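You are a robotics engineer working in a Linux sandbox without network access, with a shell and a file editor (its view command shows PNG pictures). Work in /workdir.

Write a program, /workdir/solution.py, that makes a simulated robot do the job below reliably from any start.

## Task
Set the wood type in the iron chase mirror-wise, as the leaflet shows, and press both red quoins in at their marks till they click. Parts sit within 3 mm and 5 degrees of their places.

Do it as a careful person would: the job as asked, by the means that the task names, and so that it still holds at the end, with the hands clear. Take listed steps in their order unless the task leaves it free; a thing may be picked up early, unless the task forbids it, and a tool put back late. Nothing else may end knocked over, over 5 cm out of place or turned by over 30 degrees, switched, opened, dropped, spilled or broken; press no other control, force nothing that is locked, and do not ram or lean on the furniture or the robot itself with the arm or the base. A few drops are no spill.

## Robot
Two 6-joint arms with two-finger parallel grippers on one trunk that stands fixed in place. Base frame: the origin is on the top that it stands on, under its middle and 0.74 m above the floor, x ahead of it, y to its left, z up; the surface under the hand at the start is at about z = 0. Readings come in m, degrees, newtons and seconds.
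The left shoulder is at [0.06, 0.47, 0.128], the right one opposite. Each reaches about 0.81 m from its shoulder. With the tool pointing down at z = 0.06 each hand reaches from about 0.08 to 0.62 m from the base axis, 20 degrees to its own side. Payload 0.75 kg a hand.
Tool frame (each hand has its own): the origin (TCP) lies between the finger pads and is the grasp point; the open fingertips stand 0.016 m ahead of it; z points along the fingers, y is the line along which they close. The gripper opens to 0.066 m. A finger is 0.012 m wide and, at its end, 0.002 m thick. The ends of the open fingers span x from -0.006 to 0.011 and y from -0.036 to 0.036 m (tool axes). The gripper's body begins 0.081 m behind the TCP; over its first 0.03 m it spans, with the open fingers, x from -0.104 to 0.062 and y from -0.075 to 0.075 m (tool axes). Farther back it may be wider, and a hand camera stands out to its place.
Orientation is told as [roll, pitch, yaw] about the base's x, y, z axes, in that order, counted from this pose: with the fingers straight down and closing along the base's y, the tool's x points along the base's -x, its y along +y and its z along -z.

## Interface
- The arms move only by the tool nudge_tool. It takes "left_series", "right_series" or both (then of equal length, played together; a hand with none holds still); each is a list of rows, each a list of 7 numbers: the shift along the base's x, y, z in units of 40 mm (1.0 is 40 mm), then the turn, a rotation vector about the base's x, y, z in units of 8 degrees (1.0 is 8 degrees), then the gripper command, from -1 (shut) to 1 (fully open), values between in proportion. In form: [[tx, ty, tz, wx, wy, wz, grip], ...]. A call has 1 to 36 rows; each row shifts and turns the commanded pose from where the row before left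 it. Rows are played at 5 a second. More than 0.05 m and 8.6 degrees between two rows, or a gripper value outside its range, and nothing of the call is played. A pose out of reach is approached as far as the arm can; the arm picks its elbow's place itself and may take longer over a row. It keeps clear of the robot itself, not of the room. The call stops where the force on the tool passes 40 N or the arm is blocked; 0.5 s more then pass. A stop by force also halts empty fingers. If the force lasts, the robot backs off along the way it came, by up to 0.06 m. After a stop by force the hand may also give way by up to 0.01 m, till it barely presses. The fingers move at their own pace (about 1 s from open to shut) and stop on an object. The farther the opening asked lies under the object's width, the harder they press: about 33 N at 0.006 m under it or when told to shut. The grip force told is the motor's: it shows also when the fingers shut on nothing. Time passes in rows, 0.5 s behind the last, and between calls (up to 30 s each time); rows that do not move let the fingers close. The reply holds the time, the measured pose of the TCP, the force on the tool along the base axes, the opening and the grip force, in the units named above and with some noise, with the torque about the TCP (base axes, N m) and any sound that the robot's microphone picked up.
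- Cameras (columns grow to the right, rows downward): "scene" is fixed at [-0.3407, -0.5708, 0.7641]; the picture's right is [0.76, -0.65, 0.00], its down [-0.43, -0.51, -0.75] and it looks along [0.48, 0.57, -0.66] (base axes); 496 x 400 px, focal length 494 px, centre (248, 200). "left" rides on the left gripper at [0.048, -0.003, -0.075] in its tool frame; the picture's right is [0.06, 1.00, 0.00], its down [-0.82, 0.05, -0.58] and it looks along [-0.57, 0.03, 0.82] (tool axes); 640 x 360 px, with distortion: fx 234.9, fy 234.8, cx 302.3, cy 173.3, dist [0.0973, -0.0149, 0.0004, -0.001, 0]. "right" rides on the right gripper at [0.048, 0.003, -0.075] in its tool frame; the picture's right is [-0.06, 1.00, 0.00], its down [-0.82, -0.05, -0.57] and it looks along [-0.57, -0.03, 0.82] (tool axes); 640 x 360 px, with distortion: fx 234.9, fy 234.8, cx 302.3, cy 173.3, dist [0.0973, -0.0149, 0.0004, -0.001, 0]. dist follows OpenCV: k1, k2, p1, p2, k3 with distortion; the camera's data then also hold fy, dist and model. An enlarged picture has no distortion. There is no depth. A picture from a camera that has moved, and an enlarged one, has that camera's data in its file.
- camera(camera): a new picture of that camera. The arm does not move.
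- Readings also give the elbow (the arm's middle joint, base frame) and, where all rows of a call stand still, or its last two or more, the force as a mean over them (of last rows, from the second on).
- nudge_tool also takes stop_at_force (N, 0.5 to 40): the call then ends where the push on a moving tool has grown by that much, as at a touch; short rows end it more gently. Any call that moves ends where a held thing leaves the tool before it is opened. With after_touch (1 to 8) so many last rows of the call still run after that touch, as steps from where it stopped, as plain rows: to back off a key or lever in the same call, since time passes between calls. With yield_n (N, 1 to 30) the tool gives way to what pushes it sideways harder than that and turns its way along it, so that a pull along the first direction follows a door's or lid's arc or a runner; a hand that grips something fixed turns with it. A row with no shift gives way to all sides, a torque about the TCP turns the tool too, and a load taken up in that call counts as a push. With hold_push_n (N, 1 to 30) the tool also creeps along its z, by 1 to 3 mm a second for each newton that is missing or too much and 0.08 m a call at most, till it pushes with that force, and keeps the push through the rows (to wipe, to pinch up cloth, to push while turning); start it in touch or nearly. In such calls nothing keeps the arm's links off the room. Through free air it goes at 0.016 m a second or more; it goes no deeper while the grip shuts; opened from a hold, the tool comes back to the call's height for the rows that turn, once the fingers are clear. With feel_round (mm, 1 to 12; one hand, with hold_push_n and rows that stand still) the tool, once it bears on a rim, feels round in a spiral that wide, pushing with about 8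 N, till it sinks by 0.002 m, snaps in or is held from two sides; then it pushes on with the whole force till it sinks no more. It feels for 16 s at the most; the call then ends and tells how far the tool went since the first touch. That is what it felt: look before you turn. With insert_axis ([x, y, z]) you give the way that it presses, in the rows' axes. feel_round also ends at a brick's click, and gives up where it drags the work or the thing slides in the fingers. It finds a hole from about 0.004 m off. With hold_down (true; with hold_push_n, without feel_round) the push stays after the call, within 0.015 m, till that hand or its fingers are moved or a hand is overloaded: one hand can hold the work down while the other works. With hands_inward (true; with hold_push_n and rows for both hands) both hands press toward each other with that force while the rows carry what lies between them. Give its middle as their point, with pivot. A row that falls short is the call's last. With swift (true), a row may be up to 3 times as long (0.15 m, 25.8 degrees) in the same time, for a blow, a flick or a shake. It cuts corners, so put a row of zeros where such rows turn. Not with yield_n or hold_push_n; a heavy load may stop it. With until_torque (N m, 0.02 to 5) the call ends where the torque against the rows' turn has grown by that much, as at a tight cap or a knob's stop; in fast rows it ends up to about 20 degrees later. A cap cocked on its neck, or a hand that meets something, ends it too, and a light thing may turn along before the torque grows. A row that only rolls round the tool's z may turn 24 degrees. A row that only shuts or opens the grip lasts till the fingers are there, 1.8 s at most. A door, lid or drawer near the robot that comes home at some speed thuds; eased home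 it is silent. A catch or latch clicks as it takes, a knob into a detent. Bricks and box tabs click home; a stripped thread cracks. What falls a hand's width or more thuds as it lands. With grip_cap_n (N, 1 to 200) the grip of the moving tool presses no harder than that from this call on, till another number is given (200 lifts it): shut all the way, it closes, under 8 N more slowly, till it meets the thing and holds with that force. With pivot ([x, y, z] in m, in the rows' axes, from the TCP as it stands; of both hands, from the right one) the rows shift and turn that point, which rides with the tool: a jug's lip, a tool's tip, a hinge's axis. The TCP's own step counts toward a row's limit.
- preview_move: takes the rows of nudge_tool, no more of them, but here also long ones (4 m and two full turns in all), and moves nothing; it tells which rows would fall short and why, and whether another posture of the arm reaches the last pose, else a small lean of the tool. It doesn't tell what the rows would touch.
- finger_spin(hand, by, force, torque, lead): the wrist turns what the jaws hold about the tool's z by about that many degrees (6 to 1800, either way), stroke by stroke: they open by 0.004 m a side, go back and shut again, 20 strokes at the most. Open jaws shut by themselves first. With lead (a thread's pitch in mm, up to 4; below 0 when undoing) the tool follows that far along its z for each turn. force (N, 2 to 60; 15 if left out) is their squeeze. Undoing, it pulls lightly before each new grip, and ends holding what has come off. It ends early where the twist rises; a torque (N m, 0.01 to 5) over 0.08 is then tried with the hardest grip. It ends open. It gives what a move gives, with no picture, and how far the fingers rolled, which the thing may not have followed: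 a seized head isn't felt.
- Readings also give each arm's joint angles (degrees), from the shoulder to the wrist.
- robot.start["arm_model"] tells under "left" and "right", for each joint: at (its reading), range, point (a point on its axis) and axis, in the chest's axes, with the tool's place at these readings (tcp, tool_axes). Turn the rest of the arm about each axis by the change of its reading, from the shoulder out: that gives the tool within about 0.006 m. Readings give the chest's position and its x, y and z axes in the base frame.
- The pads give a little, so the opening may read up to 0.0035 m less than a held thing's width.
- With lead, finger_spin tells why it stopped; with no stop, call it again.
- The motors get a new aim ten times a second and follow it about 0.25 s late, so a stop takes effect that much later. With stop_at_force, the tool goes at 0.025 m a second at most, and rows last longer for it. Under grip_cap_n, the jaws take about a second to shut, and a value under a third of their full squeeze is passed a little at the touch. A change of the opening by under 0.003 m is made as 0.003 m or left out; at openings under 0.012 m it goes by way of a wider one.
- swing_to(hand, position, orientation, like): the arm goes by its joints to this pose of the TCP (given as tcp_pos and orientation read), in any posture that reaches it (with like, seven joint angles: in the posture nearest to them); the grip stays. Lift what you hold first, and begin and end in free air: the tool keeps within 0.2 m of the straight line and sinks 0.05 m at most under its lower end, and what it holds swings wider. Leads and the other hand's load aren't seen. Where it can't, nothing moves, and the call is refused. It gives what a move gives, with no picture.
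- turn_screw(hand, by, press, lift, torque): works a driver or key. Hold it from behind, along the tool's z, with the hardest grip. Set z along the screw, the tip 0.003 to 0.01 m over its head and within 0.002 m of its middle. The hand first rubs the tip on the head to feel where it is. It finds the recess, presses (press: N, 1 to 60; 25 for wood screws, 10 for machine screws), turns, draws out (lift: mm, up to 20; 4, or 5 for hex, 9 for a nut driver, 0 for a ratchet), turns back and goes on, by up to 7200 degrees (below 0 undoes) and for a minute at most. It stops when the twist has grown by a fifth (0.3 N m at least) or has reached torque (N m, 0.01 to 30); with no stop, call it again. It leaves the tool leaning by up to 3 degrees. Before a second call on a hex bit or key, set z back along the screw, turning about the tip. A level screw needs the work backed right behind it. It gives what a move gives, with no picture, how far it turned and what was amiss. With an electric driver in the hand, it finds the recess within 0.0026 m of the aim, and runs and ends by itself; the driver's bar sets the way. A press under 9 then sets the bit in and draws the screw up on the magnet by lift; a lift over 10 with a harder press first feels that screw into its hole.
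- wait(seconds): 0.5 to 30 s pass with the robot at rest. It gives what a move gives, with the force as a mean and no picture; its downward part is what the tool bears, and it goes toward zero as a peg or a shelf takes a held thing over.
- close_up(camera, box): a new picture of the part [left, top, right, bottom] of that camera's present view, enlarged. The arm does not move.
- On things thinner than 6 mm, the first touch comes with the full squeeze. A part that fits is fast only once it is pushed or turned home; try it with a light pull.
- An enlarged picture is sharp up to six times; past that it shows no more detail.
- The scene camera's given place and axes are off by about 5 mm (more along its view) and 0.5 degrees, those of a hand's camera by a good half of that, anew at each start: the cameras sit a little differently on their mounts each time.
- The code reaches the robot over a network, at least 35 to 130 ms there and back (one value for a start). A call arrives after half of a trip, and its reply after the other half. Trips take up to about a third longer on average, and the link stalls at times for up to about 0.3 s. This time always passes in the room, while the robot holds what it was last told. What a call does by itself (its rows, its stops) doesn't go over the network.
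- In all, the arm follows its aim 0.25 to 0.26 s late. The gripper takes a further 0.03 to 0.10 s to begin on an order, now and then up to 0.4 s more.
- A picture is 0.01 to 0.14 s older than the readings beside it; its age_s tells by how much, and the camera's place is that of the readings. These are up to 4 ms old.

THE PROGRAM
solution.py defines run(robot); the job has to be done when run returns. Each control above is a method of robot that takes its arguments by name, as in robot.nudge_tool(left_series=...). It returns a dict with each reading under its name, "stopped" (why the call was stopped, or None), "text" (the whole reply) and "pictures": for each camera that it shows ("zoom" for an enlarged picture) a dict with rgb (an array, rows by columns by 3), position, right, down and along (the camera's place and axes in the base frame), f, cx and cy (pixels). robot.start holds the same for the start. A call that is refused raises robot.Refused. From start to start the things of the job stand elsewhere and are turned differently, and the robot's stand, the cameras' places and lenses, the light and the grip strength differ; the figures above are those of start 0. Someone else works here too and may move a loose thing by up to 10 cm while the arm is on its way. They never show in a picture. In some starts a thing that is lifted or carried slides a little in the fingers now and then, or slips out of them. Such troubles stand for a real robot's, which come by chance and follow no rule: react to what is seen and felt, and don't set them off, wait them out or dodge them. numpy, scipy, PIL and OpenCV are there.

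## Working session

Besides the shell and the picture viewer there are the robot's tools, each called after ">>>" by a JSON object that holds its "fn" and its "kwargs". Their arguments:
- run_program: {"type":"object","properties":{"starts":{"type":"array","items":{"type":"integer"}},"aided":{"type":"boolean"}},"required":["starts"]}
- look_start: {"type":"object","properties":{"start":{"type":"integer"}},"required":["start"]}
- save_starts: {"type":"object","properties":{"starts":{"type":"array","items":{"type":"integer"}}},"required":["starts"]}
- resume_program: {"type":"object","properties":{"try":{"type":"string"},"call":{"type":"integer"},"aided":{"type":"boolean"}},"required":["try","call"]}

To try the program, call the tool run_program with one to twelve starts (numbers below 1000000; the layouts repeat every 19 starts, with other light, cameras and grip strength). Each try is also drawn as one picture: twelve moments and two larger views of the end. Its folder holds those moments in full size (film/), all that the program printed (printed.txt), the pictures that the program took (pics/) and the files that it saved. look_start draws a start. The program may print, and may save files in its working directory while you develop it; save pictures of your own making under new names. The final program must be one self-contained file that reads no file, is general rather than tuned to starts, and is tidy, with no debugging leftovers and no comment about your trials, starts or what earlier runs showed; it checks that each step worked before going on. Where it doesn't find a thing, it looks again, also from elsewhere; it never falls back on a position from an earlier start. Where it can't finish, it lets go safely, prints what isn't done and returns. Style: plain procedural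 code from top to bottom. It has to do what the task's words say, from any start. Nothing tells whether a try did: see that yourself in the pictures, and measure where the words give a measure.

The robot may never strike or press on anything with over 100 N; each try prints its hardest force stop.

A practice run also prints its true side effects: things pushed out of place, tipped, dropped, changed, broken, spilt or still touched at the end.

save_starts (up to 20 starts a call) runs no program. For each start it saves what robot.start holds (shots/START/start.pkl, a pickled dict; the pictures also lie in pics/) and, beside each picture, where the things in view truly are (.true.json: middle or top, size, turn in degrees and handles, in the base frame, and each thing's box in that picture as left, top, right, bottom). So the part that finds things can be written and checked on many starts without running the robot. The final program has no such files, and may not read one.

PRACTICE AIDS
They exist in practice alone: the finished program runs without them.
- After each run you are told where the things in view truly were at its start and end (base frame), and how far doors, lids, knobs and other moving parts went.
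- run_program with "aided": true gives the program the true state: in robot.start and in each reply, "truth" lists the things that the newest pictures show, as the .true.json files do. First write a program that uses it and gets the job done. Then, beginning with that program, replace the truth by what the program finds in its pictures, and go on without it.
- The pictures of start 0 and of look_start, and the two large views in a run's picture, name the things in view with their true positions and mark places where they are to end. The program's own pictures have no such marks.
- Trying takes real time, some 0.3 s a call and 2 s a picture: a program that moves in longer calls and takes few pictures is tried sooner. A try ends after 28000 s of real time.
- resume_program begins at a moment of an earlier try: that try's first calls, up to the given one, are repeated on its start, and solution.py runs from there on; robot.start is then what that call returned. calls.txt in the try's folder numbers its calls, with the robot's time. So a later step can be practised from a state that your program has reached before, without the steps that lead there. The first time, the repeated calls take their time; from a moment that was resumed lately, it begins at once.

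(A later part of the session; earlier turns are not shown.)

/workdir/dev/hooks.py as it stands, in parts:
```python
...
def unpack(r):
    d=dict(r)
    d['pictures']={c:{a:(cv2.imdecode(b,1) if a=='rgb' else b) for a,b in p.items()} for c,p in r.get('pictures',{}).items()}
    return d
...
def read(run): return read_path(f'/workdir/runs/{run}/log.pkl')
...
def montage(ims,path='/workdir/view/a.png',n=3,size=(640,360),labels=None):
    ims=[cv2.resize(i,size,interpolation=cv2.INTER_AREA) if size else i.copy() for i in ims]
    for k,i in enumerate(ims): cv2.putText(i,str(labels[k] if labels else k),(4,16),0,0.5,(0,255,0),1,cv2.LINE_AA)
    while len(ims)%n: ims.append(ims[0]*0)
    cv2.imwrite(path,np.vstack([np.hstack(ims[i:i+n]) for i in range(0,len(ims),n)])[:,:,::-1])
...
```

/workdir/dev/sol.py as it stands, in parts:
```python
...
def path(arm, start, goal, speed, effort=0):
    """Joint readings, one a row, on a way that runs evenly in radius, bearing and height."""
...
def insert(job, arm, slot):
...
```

>>> {"fn": "run_program", "kwargs": {"starts": [6101,6102,6103,6104,6105,6106,6107,6108]}}

```text
start 6101: the program ran to its end; ended at 1622 s after 827 calls; force stops 0; side effects: none; picture: runs/062_start6101/film.png
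truly, at the start (base frame, m): letter p block middle [0.448, -0.219, 0.012], turned 69.0 degrees; letter o block middle [0.323, 0.286, 0.012], turned 79.0 degrees; letter t block middle [0.093, -0.188, 0.012], turned -149.0 degrees; letter s block middle [0.176, 0.159, 0.012], turned -116.0 degrees; wide spacer middle [0.449, 0.076, 0.008], turned 168.0 degrees; ampersand block middle [0.479, -0.012, 0.012], turned -33.0 degrees; thin reglet middle [0.365, 0.193, 0.008], turned 39.0 degrees; letter p block middle [0.135, 0.297, 0.012], turned -143.0 degrees; letter r block middle [0.16, -0.331, 0.012], turned 9.0 degrees; letter i block middle [0.239, 0.252, 0.012], turned 145.0 degrees; letter n block middle [0.123, -0.01, 0.012], turned -165.0 degrees; letter t block middle [0.478, 0.175, 0.012], turned -30.0 degrees; letter s block middle [0.317, -0.298, 0.012], turned 150.0 degrees; narrow spacer middle [0.128, 0.097, 0.008], turned 71.0 degrees; thick reglet middle [0.378, -0.316, 0.008], turned -98.0 degrees; wedge quoin middle [0.413, -0.042, 0.008], turned 129.0 degrees
truly, at the end (base frame, m): letter p block middle [0.325, -0.072, 0.024], turned -90.0 degrees; letter o block middle [0.325, -0.042, 0.024], turned 90.0 degrees; letter t block middle [0.274, 0.031, 0.024], turned -90.0 degrees; letter s block middle [0.325, 0.011, 0.024], turned -90.0 degrees; wide spacer middle [0.325, 0.037, 0.02], turned 90.0 degrees; ampersand block middle [0.325, 0.068, 0.024], turned -90.0 degrees; thin reglet middle [0.3, 0.0, 0.02], turned 90.0 degrees; letter p block middle [0.274, -0.072, 0.024], turned -90.0 degrees; letter r block middle [0.274, -0.043, 0.024], turned -90.0 degrees; letter i block middle [0.274, -0.022, 0.024], turned 90.0 degrees; letter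 n block middle [0.274, 0.002, 0.024], turned -90.0 degrees; letter t block middle [0.325, -0.014, 0.024], turned -90.0 degrees; letter s block middle [0.274, 0.057, 0.024], turned -90.0 degrees; narrow spacer middle [0.274, 0.078, 0.02], turned -90.0 degrees; thick reglet middle [0.247, 0.0, 0.02], turned -90.0 degrees; wedge quoin middle [0.232, -0.045, 0.023], turned 90.0 degrees
[141] Trouble: the wide spacer is no longer below the hand
[145] Trouble: the wide spacer is not where it was
[172] Trouble: DROP wide spacer at 13 72 -17
[386] Trouble: DROP narrow spacer at -57 -25 17
[827] The forme is set, and both quoins have clicked home.

start 6102: the program ran to its end; ended at 839 s after 343 calls; force stops 0; side effects: none; picture: runs/062_start6102/film.png
truly, at the start (base frame, m): letter p block middle [0.402, 0.0, 0.012], turned -166.0 degrees; letter o block middle [0.256, -0.187, 0.012], turned 82.0 degrees; letter t block middle [0.029, -0.251, 0.012], turned 1.0 degrees; letter s block middle [0.258, 0.451, 0.012], turned -44.0 degrees; wide spacer middle [0.34, 0.256, 0.008], turned 25.0 degrees; ampersand block middle [0.467, -0.056, 0.012], turned 140.0 degrees; thin reglet middle [0.169, 0.196, 0.008], turned -144.0 degrees; letter p block middle [0.043, 0.31, 0.012], turned -30.0 degrees; letter r block middle [0.526, -0.254, 0.012], turned -118.0 degrees; letter i block middle [0.132, -0.018, 0.012], turned 99.0 degrees; letter n block middle [0.046, -0.161, 0.012], turned -177.0 degrees; letter t block middle [0.345, 0.19, 0.012], turned 0.0 degrees; letter s block middle [0.299, -0.292, 0.012], turned 43.0 degrees; narrow spacer middle [0.397, 0.294, 0.008], turned -141.0 degrees; thick reglet middle [0.383, -0.261, 0.008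], turned 84.0 degrees; wedge quoin middle [0.438, 0.173, 0.008], turned 149.0 degrees
truly, at the end (base frame, m): letter p block middle [0.402, 0.0, 0.012], turned -166.0 degrees; letter o block middle [0.256, -0.187, 0.012], turned 82.0 degrees; letter t block middle [0.029, -0.251, 0.012], turned 1.0 degrees; letter s block middle [0.258, 0.451, 0.012], turned -44.0 degrees; wide spacer middle [0.328, 0.173, 0.015], turned 59.0 degrees; ampersand block middle [0.317, 0.068, 0.024], turned -90.0 degrees; thin reglet middle [0.169, 0.196, 0.008], turned -144.0 degrees; letter p block middle [0.043, 0.31, 0.012], turned -30.0 degrees; letter r block middle [0.526, -0.254, 0.012], turned -118.0 degrees; letter i block middle [0.132, -0.018, 0.012], turned 99.0 degrees; letter n block middle [0.046, -0.161, 0.012], turned -177.0 degrees; letter t block middle [0.35, 0.205, 0.012], turned -10.0 degrees; letter s block middle [0.299, -0.292, 0.012], turned 43.0 degrees; narrow spacer middle [0.397, 0.294, 0.008], turned -141.0 degrees; thick reglet middle [0.383, -0.261, 0.008], turned 84.0 degrees; wedge quoin middle [0.438, 0.173, 0.008], turned 149.0 degrees
[152] Trouble: DROP wide spacer at 50 118 31
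[244] Trouble: the narrow spacer lies otherwise than thought
[324] Trouble: the wide spacer is not where it was
[337] Trouble: the wide spacer is nowhere to be seen
[337] Trouble: the wide spacer is nowhere to be seen
[337] Trouble: the wide spacer is nowhere to be seen
[337] Trouble: the wide spacer is nowhere to be seen
[337] Trouble: the wide spacer is nowhere to be seen
[337] Trouble: the wide spacer is nowhere to be seen
[337] Trouble: the wide spacer is nowhere to be seen
[337] Trouble: the wide spacer is nowhere to be seen
[337] Trouble: the wide spacer is nowhere to be seen
[343] Not done: the letter & is not in its place; the wide spacer is not in its place; the letter S is not in its place; the letter T is not in its place; the letter O is not in its place; the letter P is not in its place; the thin reglet is not in its place; the narrow spacer is not in its place; the letter S is not in its place; the letter T is not in its place; the letter N is not in its place; the letter I is not in its place; the letter R is not in its place; the letter P is not in its place; the thick reglet is not in its place; the quoin is not in its place; the quoin is not in its place; 0 of the 2 quoins clicked home. The last trouble: the wide spacer is nowhere to be seen.

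start 6103: the program ran to its end; ended at 1136 s after 526 calls; force stops 0; side effects: none; picture: runs/062_start6103/film.png
truly, at the start (base frame, m): letter p block middle [0.118, -0.015, 0.012], turned -54.0 degrees; letter o block middle [0.428, 0.399, 0.012], turned 123.0 degrees; letter t block middle [0.465, -0.147, 0.012], turned 57.0 degrees; letter s block middle [0.065, 0.125, 0.012], turned 108.0 degrees; wide spacer middle [0.46, 0.136, 0.008], turned -43.0 degrees; ampersand block middle [0.238, -0.27, 0.012], turned -114.0 degrees; thin reglet middle [0.281, 0.341, 0.008], turned 180.0 degrees; letter p block middle [0.26, 0.246, 0.012], turned 31.0 degrees; letter r block middle [0.464, -0.282, 0.012], turned -45.0 degrees; letter i block middle [0.392, 0.229, 0.012], turned 163.0 degrees; letter n block middle [0.27, -0.183, 0.012], turned -63.0 degrees; letter t block middle [0.316, 0.392, 0.012], turned -26.0 degrees; letter s block middle [0.161, -0.091, 0.012], turned 13.0 degrees; narrow spacer middle [0.136, 0.08, 0.008], turned -140.0 degrees; thick reglet middle [0.36, -0.262, 0.008], turned -83.0 degrees; wedge quoin middle [0.411, 0.053, 0.008], turned -64.0 degrees
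truly, at the end (base frame, m): letter p block middle [0.325, -0.072, 0.024], turned -90.0 degrees; letter o block middle [0.325, -0.043, 0.024], turned 90.0 degrees; letter t block middle [0.325, -0.015, 0.024], turned -90.0 degrees; letter s block middle [0.065, 0.125, 0.012], turned 108.0 degrees; wide spacer middle [0.325, 0.037, 0.02], turned 90.0 degrees; ampersand block middle [0.325, 0.068, 0.024], turned -90.0 degrees; thin reglet middle [0.3, 0.0, 0.02], turned 90.0 degrees; letter p block middle [0.26, 0.246, 0.012], turned 31.0 degrees; letter r block middle [0.464, -0.282, 0.012], turned -45.0 degrees; letter i block middle [0.392, 0.229, 0.012], turned 163.0 degrees; letter n block middle [0.27, -0.183, 0.012], turned -63.0 degrees; letter t block middle [0.316, 0.392, 0.012], turned -26.0 degrees; letter s block middle [0.325, 0.011, 0.024], turned -90.0 degrees; narrow spacer middle [0.32, 0.041, 0.036], turned 88.0 degrees; thick reglet middle [0.36, -0.262, 0.008], turned -83.0 degrees; wedge quoin middle [0.411, 0.053, 0.008], turned -64.0 degrees
[149] Trouble: DROP wide spacer at -52 51 22
[353] Trouble: DROP narrow spacer at 38 43 -21
[518] Trouble: the narrow spacer is nowhere to be seen
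[518] Trouble: the narrow spacer is nowhere to be seen
[518] Trouble: the narrow spacer is nowhere to be seen
[518] Trouble: the narrow spacer is nowhere to be seen
[518] Trouble: the narrow spacer is nowhere to be seen
[518] Trouble: the narrow spacer is nowhere to be seen
[518] Trouble: the narrow spacer is nowhere to be seen
[518] Trouble: the narrow spacer is nowhere to be seen
[518] Trouble: the narrow spacer is nowhere to be seen
[518] Trouble: the narrow spacer is nowhere to be seen
[518] Trouble: the narrow spacer is nowhere to be seen
[526] Not done: the narrow spacer is not in its place; the letter S is not in its place; the letter T is not in its place; the letter N is not in its place; the letter I is not in its place; the letter R is not in its place; the letter P is not in its place; the thick reglet is not in its place; the quoin is not in its place; the quoin is not in its place; 0 of the 2 quoins clicked home. The last trouble: the narrow spacer is nowhere to be seen.

start 6104: the program ran to its end; ended at 1161 s after 547 calls; force stops 0; side effects: none; picture: runs/062_start6104/film.png
truly, at the start (base frame, m): letter p block middle [0.223, -0.188, 0.012], turned 102.0 degrees; letter o block middle [0.253, 0.351, 0.012], turned 111.0 degrees; letter t block middle [0.369, -0.101, 0.012], turned -67.0 degrees; letter s block middle [0.061, 0.271, 0.012], turned 98.0 degrees; wide spacer middle [0.232, 0.272, 0.008], turned 72.0 degrees; ampersand block middle [0.418, 0.11, 0.012], turned -18.0 degrees; thin reglet middle [0.38, 0.316, 0.008], turned -93.0 degrees; letter p block middle [0.244, 0.536, 0.012], turned 77.0 degrees; letter r block middle [0.124, -0.024, 0.012], turned -13.0 degrees; letter i block middle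 [0.456, 0.244, 0.012], turned -125.0 degrees; letter n block middle [0.449, -0.059, 0.012], turned 56.0 degrees; letter t block middle [0.148, 0.115, 0.012], turned -70.0 degrees; letter s block middle [0.133, -0.175, 0.012], turned -33.0 degrees; narrow spacer middle [0.334, 0.381, 0.008], turned 20.0 degrees; thick reglet middle [0.458, -0.222, 0.008], turned 44.0 degrees; wedge quoin middle [0.455, 0.175, 0.008], turned -154.0 degrees
truly, at the end (base frame, m): letter p block middle [0.325, -0.022, 0.024], turned -90.0 degrees; letter o block middle [0.325, 0.008, 0.024], turned -90.0 degrees; letter t block middle [0.325, 0.036, 0.024], turned -90.0 degrees; letter s block middle [0.061, 0.271, 0.012], turned 98.0 degrees; wide spacer middle [0.325, 0.088, 0.02], turned 90.0 degrees; ampersand block middle [0.325, 0.118, 0.024], turned -90.0 degrees; thin reglet middle [0.299, 0.05, 0.02], turned 90.0 degrees; letter p block middle [0.244, 0.536, 0.012], turned 77.0 degrees; letter r block middle [0.124, -0.024, 0.012], turned -13.0 degrees; letter i block middle [0.456, 0.244, 0.012], turned -125.0 degrees; letter n block middle [0.449, -0.059, 0.012], turned 56.0 degrees; letter t block middle [0.148, 0.115, 0.012], turned -70.0 degrees; letter s block middle [0.325, 0.062, 0.024], turned -90.0 degrees; narrow spacer middle [0.319, 0.056, 0.043], turned 113.0 degrees; thick reglet middle [0.458, -0.222, 0.008], turned 44.0 degrees; wedge quoin middle [0.455, 0.175, 0.008], turned -154.0 degrees
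[149] Trouble: DROP wide spacer at -1 106 30
[346] Trouble: the narrow spacer is not where it was
[373] Trouble: DROP narrow spacer at 35 5 24
[464] Trouble: no hand can get at the narrow spacer
[540] Trouble: the narrow spacer is nowhere to be seen
[540] Trouble: the narrow spacer is nowhere to be seen
[540] Trouble: the narrow spacer is nowhere to be seen
[540] Trouble: the narrow spacer is nowhere to be seen
[540] Trouble: the narrow spacer is nowhere to be seen
[540] Trouble: the narrow spacer is nowhere to be seen
[540] Trouble: the narrow spacer is nowhere to be seen
[540] Trouble: the narrow spacer is nowhere to be seen
[540] Trouble: the narrow spacer is nowhere to be seen
[547] Not done: the letter S is not in its place; the narrow spacer is not in its place; the letter S is not in its place; the letter T is not in its place; the letter N is not in its place; the letter I is not in its place; the letter R is not in its place; the letter P is not in its place; the thick reglet is not in its place; the quoin is not in its place; the quoin is not in its place; 0 of the 2 quoins clicked home. The last trouble: the narrow spacer is nowhere to be seen.

start 6105: the program ran to its end; ended at 1398 s after 613 calls; force stops 0; side effects: none; picture: runs/062_start6105/film.png
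truly, at the start (base frame, m): letter p block middle [0.458, -0.266, 0.012], turned -179.0 degrees; letter o block middle [0.176, 0.303, 0.012], turned -3.0 degrees; letter t block middle [0.252, -0.237, 0.012], turned -179.0 degrees; letter s block middle [0.447, 0.303, 0.012], turned 95.0 degrees; wide spacer middle [0.413, 0.37, 0.008], turned -107.0 degrees; ampersand block middle [0.069, -0.199, 0.012], turned -66.0 degrees; thin reglet middle [0.428, 0.182, 0.008], turned 63.0 degrees; letter p block middle [0.109, -0.092, 0.012], turned 138.0 degrees; letter r block middle [0.451, -0.346, 0.012], turned -142.0 degrees; letter i block middle [0.365, 0.298, 0.012], turned 78.0 degrees; letter n block middle [0.165, -0.266, 0.012], turned 104.0 degrees; letter t block middle [0.096, 0.257, 0.012], turned 26.0 degrees; letter s block middle [0.163, -0.175, 0.012], turned 61.0 degrees; narrow spacer middle [0.319, 0.369, 0.008], turned -131.0 degrees; thick reglet middle [0.338, -0.294, 0.008], turned -76.0 degrees; wedge quoin middle [0.433, -0.048, 0.008], turned -132.0 degrees
truly, at the end (base frame, m): letter p block middle [0.325, -0.122, 0.024], turned -90.0 degrees; letter o block middle [0.325, -0.092, 0.024], turned 90.0 degrees; letter t block middle [0.325, -0.064, 0.024], turned -90.0 degrees; letter s block middle [0.447, 0.303, 0.012], turned 95.0 degrees; wide spacer middle [0.325, -0.013, 0.02], turned 90.0 degrees; ampersand block middle [0.325, 0.018, 0.024], turned -90.0 degrees; thin reglet middle [0.3, -0.05, 0.02], turned -90.0 degrees; letter p block middle [0.109, -0.092, 0.012], turned 138.0 degrees; letter r block middle [0.451, -0.346, 0.012], turned -142.0 degrees; letter i block middle [0.365, 0.298, 0.012], turned 78.0 degrees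; letter n block middle [0.165, -0.266, 0.012], turned 104.0 degrees; letter t block middle [0.096, 0.257, 0.012], turned 26.0 degrees; letter s block middle [0.325, -0.039, 0.024], turned -90.0 degrees; narrow spacer middle [0.26, -0.013, 0.033], turned 91.0 degrees; thick reglet middle [0.338, -0.294, 0.008], turned -76.0 degrees; wedge quoin middle [0.433, -0.048, 0.008], turned -132.0 degrees
[151] Trouble: DROP wide spacer at -66 -7 -26
[370] Trouble: DROP narrow spacer at -0 39 2
[387] Trouble: the narrow spacer is not where it was
[557] Trouble: the narrow spacer is not where it was
[577] Trouble: the narrow spacer is not where it was
[595] Trouble: the narrow spacer is not where it was
[608] Trouble: the narrow spacer is nowhere to be seen
[608] Trouble: the narrow spacer is nowhere to be seen
[608] Trouble: the narrow spacer is nowhere to be seen
[608] Trouble: the narrow spacer is nowhere to be seen
[608] Trouble: the narrow spacer is nowhere to be seen
[608] Trouble: the narrow spacer is nowhere to be seen
[608] Trouble: the narrow spacer is nowhere to be seen
[613] Not done: the narrow spacer is not in its place; the letter S is not in its place; the letter T is not in its place; the letter N is not in its place; the letter I is not in its place; the letter R is not in its place; the letter P is not in its place; the thick reglet is not in its place; the quoin is not in its place; the quoin is not in its place; 0 of the 2 quoins clicked home. The last trouble: the narrow spacer is nowhere to be seen.

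start 6106: the program ran to its end; ended at 2002 s after 1005 calls; force stops 0; side effects: none; picture: runs/062_start6106/film.png
truly, at the start (base frame, m): letter p block middle [0.06, -0.328, 0.012], turned -147.0 degrees; letter o block middle [0.331, 0.422, 0.012], turned 82.0 degrees; letter t block middle [0.085, -0.223, 0.012], turned 150.0 degrees; letter s block middle [0.336, 0.201, 0.012], turned -8.0 degrees; wide spacer middle [0.464, -0.028, 0.008], turned -72.0 degrees; ampersand block middle [0.122, -0.143, 0.012], turned 111.0 degrees; thin reglet middle [0.396, 0.339, 0.008], turned -92.0 degrees; letter p block middle [0.148, 0.372, 0.012], turned 16.0 degrees; letter r block middle [0.48, -0.2, 0.012], turned 143.0 degrees; letter i block middle [0.158, 0.014, 0.012], turned 3.0 degrees; letter n block middle [0.362, -0.237, 0.012], turned -4.0 degrees; letter t block middle [0.445, 0.236, 0.012], turned 148.0 degrees; letter s block middle [0.258, -0.256, 0.012], turned 171.0 degrees; narrow spacer middle [0.241, 0.247, 0.008], turned -70.0 degrees; thick reglet middle [0.36, -0.318, 0.008], turned -3.0 degrees; wedge quoin middle [0.494, 0.096, 0.008], turned 75.0 degrees
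truly, at the end (base frame, m): letter p block middle [0.325, -0.072, 0.024], turned -90.0 degrees; letter o block middle [0.325, -0.042, 0.024], turned -90.0 degrees; letter t block middle [0.274, 0.031, 0.024], turned -90.0 degrees; letter s block middle [0.325, 0.011, 0.024], turned -90.0 degrees; wide spacer middle [0.325, 0.037, 0.02], turned 90.0 degrees; ampersand block middle [0.325, 0.068, 0.024], turned -90.0 degrees; thin reglet middle [0.3, 0.0, 0.02], turned -90.0 degrees; letter p block middle [0.274, -0.072, 0.024], turned -90.0 degrees; letter r block middle [0.274, -0.043, 0.024], turned -90.0 degrees; letter i block middle [0.274, -0.021, 0.024], turned -90.0 degrees; letter n block middle [0.274, 0.003, 0.024], turned -90.0 degrees; letter t block middle [0.325, -0.014, 0.024], turned -90.0 degrees; letter s block middle [0.274, 0.057, 0.024], turned -90.0 degrees; narrow spacer middle [0.274, 0.078, 0.02], turned -102.0 degrees; thick reglet middle [0.247, 0.0, 0.02], turned 90.0 degrees; wedge quoin middle [0.232, 0.045, 0.023], turned 90.0 degrees
[150] Trouble: DROP wide spacer at 40 25 21
[343] Trouble: the thin reglet is no longer below the hand
[347] Trouble: the thin reglet is not where it was
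[439] Trouble: the thin reglet lies otherwise than thought
[439] Trouble: no hand can get at the thin reglet
[443] Trouble: the thick reglet lies otherwise than thought
[570] Trouble: DROP narrow spacer at -57 112 -6
[1005] The forme is set, and both quoins have clicked home.

start 6107: the program ran to its end; ended at 1475 s after 755 calls; force stops 0; side effects: none; picture: runs/062_start6107/film.png
truly, at the start (base frame, m): letter p block middle [0.268, -0.215, 0.012], turned 152.0 degrees; letter o block middle [0.328, 0.3, 0.012], turned 130.0 degrees; letter t block middle [0.384, -0.184, 0.012], turned -60.0 degrees; letter s block middle [0.158, 0.315, 0.012], turned -119.0 degrees; wide spacer middle [0.032, 0.276, 0.008], turned -137.0 degrees; ampersand block middle [0.111, -0.129, 0.012], turned 51.0 degrees; thin reglet middle [0.185, 0.215, 0.008], turned -17.0 degrees; letter p block middle [0.458, 0.117, 0.012], turned -16.0 degrees; letter r block middle [0.106, -0.223, 0.012], turned -137.0 degrees; letter i block middle [0.317, 0.202, 0.012], turned -82.0 degrees; letter n block middle [0.46, -0.22, 0.012], turned -104.0 degrees; letter t block middle [0.22, 0.382, 0.012], turned -86.0 degrees; letter s block middle [0.388, -0.276, 0.012], turned 159.0 degrees; narrow spacer middle [0.392, 0.19, 0.008], turned -87.0 degrees; thick reglet middle [0.473, -0.013, 0.008], turned 95.0 degrees; wedge quoin middle [0.393, 0.116, 0.008], turned -86.0 degrees
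truly, at the end (base frame, m): letter p block middle [0.325, -0.072, 0.024], turned -90.0 degrees; letter o block middle [0.325, -0.043, 0.024], turned -90.0 degrees; letter t block middle [0.325, -0.015, 0.024], turned -90.0 degrees; letter s block middle [0.274, 0.057, 0.024], turned -90.0 degrees; wide spacer middle [0.325, 0.037, 0.02], turned 90.0 degrees; ampersand block middle [0.325, 0.068, 0.024], turned -90.0 degrees; thin reglet middle [0.3, 0.0, 0.02], turned 90.0 degrees; letter p block middle [0.274, -0.072, 0.024], turned -90.0 degrees; letter r block middle [0.274, -0.043, 0.024], turned -90.0 degrees; letter i block middle [0.274, -0.022, 0.024], turned -90.0 degrees; letter n block middle [0.274, 0.002, 0.024], turned -90.0 degrees; letter t block middle [0.274, 0.031, 0.024], turned -90.0 degrees; letter s block middle [0.325, 0.011, 0.024], turned -90.0 degrees; narrow spacer middle [0.274, 0.078, 0.02], turned 90.0 degrees; thick reglet middle [0.247, 0.0, 0.02], turned -90.0 degrees; wedge quoin middle [0.232, 0.045, 0.023], turned 90.0 degrees
[148] Trouble: DROP wide spacer at -13 -21 19
[367] Trouble: DROP narrow spacer at -15 62 17
[755] The forme is set, and both quoins have clicked home.

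start 6108: the program ran to its end; ended at 1476 s after 799 calls; force stops 0; side effects: none; picture: runs/062_start6108/film.png
truly, at the start (base frame, m): letter p block middle [0.47, -0.203, 0.012], turned 119.0 degrees; letter o block middle [0.132, -0.094, 0.012], turned 89.0 degrees; letter t block middle [0.197, -0.422, 0.012], turned 80.0 degrees; letter s block middle [0.341, 0.128, 0.012], turned -98.0 degrees; wide spacer middle [0.227, 0.226, 0.008], turned -39.0 degrees; ampersand block middle [0.128, -0.219, 0.012], turned 158.0 degrees; thin reglet middle [0.324, 0.172, 0.008], turned -175.0 degrees; letter p block middle [0.201, 0.094, 0.012], turned 128.0 degrees; letter r block middle [0.333, -0.306, 0.012], turned 85.0 degrees; letter i block middle [0.103, 0.335, 0.012], turned -25.0 degrees; letter n block middle [0.217, -0.311, 0.012], turned 10.0 degrees; letter t block middle [0.488, 0.134, 0.012], turned -24.0 degrees; letter s block middle [0.047, -0.256, 0.012], turned 150.0 degrees; narrow spacer middle [0.279, 0.342, 0.008], turned -28.0 degrees; thick reglet middle [0.439, -0.417, 0.008], turned -18.0 degrees; wedge quoin middle [0.482, -0.113, 0.008], turned 102.0 degrees
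truly, at the end (base frame, m): letter p block middle [0.325, -0.172, 0.024], turned -90.0 degrees; letter o block middle [0.325, -0.142, 0.024], turned 90.0 degrees; letter t block middle [0.274, -0.069, 0.024], turned -90.0 degrees; letter s block middle [0.325, -0.088, 0.024], turned -90.0 degrees; wide spacer middle [0.325, -0.062, 0.02], turned -90.0 degrees; ampersand block middle [0.325, -0.031, 0.024], turned -90.0 degrees; thin reglet middle [0.3, -0.1, 0.02], turned -90.0 degrees; letter p block middle [0.274, -0.172, 0.024], turned -90.0 degrees; letter r block middle [0.274, -0.143, 0.024], turned -90.0 degrees; letter i block middle [0.274, -0.121, 0.024], turned 90.0 degrees; letter n block middle [0.274, -0.098, 0.024], turned -90.0 degrees; letter t block middle [0.325, -0.114, 0.024], turned -90.0 degrees; letter s block middle [0.274, -0.043, 0.024], turned -90.0 degrees; narrow spacer middle [0.274, -0.022, 0.02], turned -90.0 degrees; thick reglet middle [0.247, -0.1, 0.02], turned 90.0 degrees; wedge quoin middle [0.232, -0.055, 0.023], turned 90.0 degrees
[150] Trouble: DROP wide spacer at 23 85 33
[360] Trouble: DROP narrow spacer at -56 115 -4
[799] The forme is set, and both quoins have clicked home.
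```

```bash
cd /workdir; for r in 6102 6103 6104 6105; do echo "== $r"; n=$(grep -n DROP runs/062_start$r/dbg.txt | tail -1 | cut -d: -f1); tail -n +$n runs/062_start$r/dbg.txt | grep -v 'nowhere\|END\|Not done\|place letter\|chase' | awk '/perch/{c++; if(c>5) next} !/perch/{c=0} {print}' | cut -c1-120 | head -22; done; python3 - <<'E'
import sys;sys.path.insert(0,'/workdir/dev');import hooks,numpy as np
ims=[];labs=[]
for run,n0 in (('062_start6102',152),('062_start6103',353),('062_start6104',373),('062_start6105',370)):
    L=hooks.read(run);ns=[n for n in range(n0,n0+20) if L[n][2].get('pictures')][:3]
    for n in ns:
        ims.append(list(hooks.unpack(L[n][2])['pictures'].values())[0]['rgb'][:240,100:527].copy());labs.append(f'{run[-4:]} {n}')
    del L
hooks.montage(ims,n=3,size=(533,300),labels=labs)
E
```

```text
== 6102
[152] !! Trouble: DROP wide spacer at 50 118 31
[165]     perch 148 0.67 0 319.5 76.5 33.9 -3.1 -0.3 90.0
[165]     perch 148 0.68 0 319.5 76.5 33.9 0.3 -3.0 -90.0
[165]     perch 72 0.55 0 315.7 74.9 33.9 -2.4 -1.2 -94.0
[165]     perch 73 0.55 0 315.7 75.0 34.0 -1.2 2.2 86.1
[165]     perch 130 0.63 0 318.9 75.8 34.9 -1.7 -0.7 91.1
[241] wide spacer 398.6 293.9 0.2 -0.4 -0.1 39.6 left cost 0.0 grip 0.0 0.0 7.5 0.0 0.0 180.0  t 883
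[244]     identify narrow spacer share 0.97 n 190 strain 0.5 | 398.1 293.8 -0.3 0.2 0.1 -140.5
[244] !! Trouble: the narrow spacer lies otherwise than thought
[321] wide spacer 321.5 160.7 12.8 -44.5 80.0 46.2 left cost 16.9 grip 0.0 0.0 8.0 0.0 -52.0 0.0 via 53.8 198.0 0.0 0.0 
[324]     identify wide spacer share 0.62 n 110 strain 2.1 | 332.1 169.4 -0.4 0.5 -0.0 -119.7
[324] !! Trouble: the wide spacer is not where it was
== 6103
[353] !! Trouble: DROP narrow spacer at 38 43 -21
[366]     perch 61 0.55 0 325.1 82.9 33.4 0.3 0.6 -88.8
[366]     perch 53 0.53 0 325.3 75.1 41.3 -69.8 68.3 70.0
[366]     perch 137 0.63 0 323.4 44.8 28.6 -4.1 0.6 87.9
[366]     perch 55 0.54 0 324.9 91.1 41.8 68.8 71.1 -68.5
[366]     perch 77 0.55 0 321.0 45.0 31.0 5.5 12.4 85.0
[520]     place wide spacer share 0.51 n 57 strain 1.2 | 41.0 38.2 0.1 0.1 -0.1 -91.2
[524]     place wide spacer share 0.73 n 90 strain 0.2 | 40.1 38.2 0.1 -0.0 0.0 -90.3
== 6104
[373] !! Trouble: DROP narrow spacer at 35 5 24
[386]     perch 337 0.95 1 323.5 59.0 35.4 -1.2 0.3 114.0
[386]     perch 337 0.95 1 323.5 59.0 35.4 -0.3 -1.1 -65.9
[386]     perch 328 0.93 1 320.1 66.6 43.8 50.8 77.8 -51.5
[386]     perch 328 0.93 1 326.6 52.0 44.2 -87.7 56.7 85.6
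[386]     perch 339 0.94 1 323.3 59.0 35.6 -0.9 -0.6 -66.2
[464] !! Trouble: no hand can get at the narrow spacer
[542]     place wide spacer share 0.95 n 97 strain 0.2 | 39.9 37.2 0.1 0.1 -0.0 -89.9
== 6105
[370] !! Trouble: DROP narrow spacer at -0 39 2
[384]     perch 67 0.51 0 331.5 7.5 35.6 3.6 4.1 -90.1
[384]     perch 68 0.51 0 331.5 7.4 35.7 3.8 -3.2 89.5
[384]     perch 68 0.51 0 331.6 14.5 44.2 73.0 73.0 -66.9
[384]     perch 71 0.52 0 331.5 -1.5 42.9 -65.1 65.5 71.8
[384]     perch 122 0.58 0 327.1 7.9 31.5 6.6 -6.3 92.9
[384] narrow spacer 260.2 -12.5 32.1 69.8 69.1 70.8 right cost 13.6 grip 0.0 8.0 8.0 -49.0 49.0 80.0 via 65.9 -280.7 0.0
[387]     identify narrow spacer share 0.92 n 64 strain 0.3 | 268.6 -20.5 32.8 1.4 -126.7 -126.7
[387] !! Trouble: the narrow spacer is not where it was
[553] narrow spacer 275.4 -13.2 33.0 69.5 -68.6 -68.6 left cost 12.7 grip 0.0 8.0 8.0 -42.1 42.1 82.7 via 156.8 204.0 0.
[557]     identify narrow spacer share 0.93 n 73 strain 0.4 | 275.2 -13.4 31.6 69.6 -68.4 -68.3
[557] !! Trouble: the narrow spacer is not where it was
[572] narrow spacer 276.1 -12.6 33.0 -68.9 -69.6 69.4 left cost 12.7 grip 0.0 -8.0 8.0 42.1 42.1 -82.7 via 471.7 114.9 0
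[577]     identify narrow spacer share 0.92 n 70 strain 0.4 | 275.1 -13.2 32.4 -68.4 -70.4 70.2
[577] !! Trouble: the narrow spacer is not where it was
[592] narrow spacer 260.3 -12.8 33.0 -69.7 68.2 -68.1 right cost 13.7 grip 0.0 -8.0 8.0 49.0 49.0 -80.0 via 69.4 103.7 0
[595]     identify narrow spacer share 0.88 n 64 strain 0.1 | 276.1 -12.5 33.3 69.7 -68.6 -68.6
[595] !! Trouble: the narrow spacer is not where it was
[610]     place wide spacer share 0.94 n 95 strain 0.2 | 39.9 37.3 0.1 0.1 -0.1 -90.1
```

View /workdir/view/a.png

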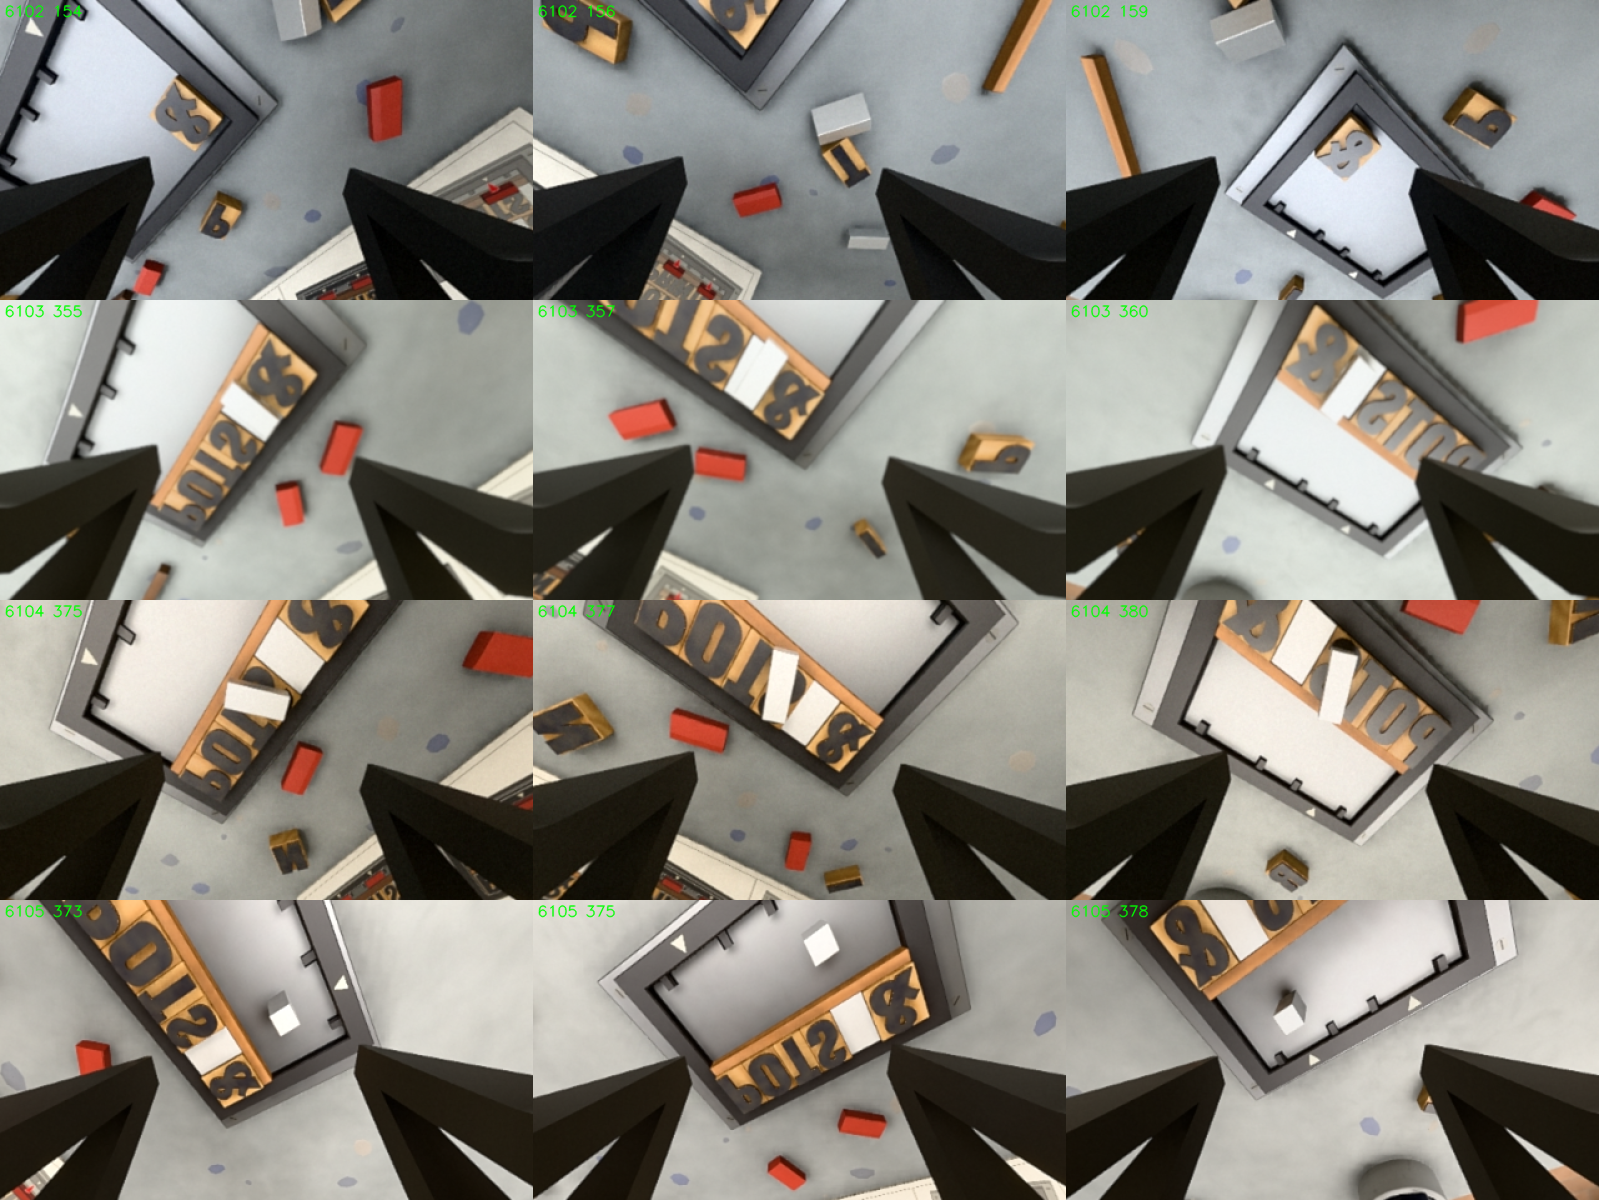

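```bash
cd /workdir; ls; ls runs | tail -5; wc -l src/*.py; cat dev/build.sh
```

```text
__pycache__
dev
fallback_v1.py
final_v1.py
final_v2.py
pics
runs
shots
solution.py
src
src_v1
src_v10
src_v11
src_v12
src_v2
src_v3
src_v4
src_v5
src_v6
src_v7
src_v8
src_v9
start0
view
062_start6104
062_start6105
062_start6106
062_start6107
062_start6108
    83 src/a_head.py
   235 src/b_arm.py
   263 src/c_see.py
   170 src/d_chase.py
   401 src/e_parts.py
   298 src/f_plan.py
   175 src/g_hand.py
   240 src/h_set.py
   247 src/i_run.py
  2112 total
#!/bin/bash
# build.sh [tail file]: joins the sources; with a tail file the result is a development build
cd /workdir; cat src/[a-y]_*.py > dev/sol.py
if [ -n "$1" ]; then cat dev/sol.py $1 > solution.py; else grep -vE '^\s+(note|trace|tell)\(' dev/sol.py > solution.py; fi
python3 -m py_compile solution.py
```

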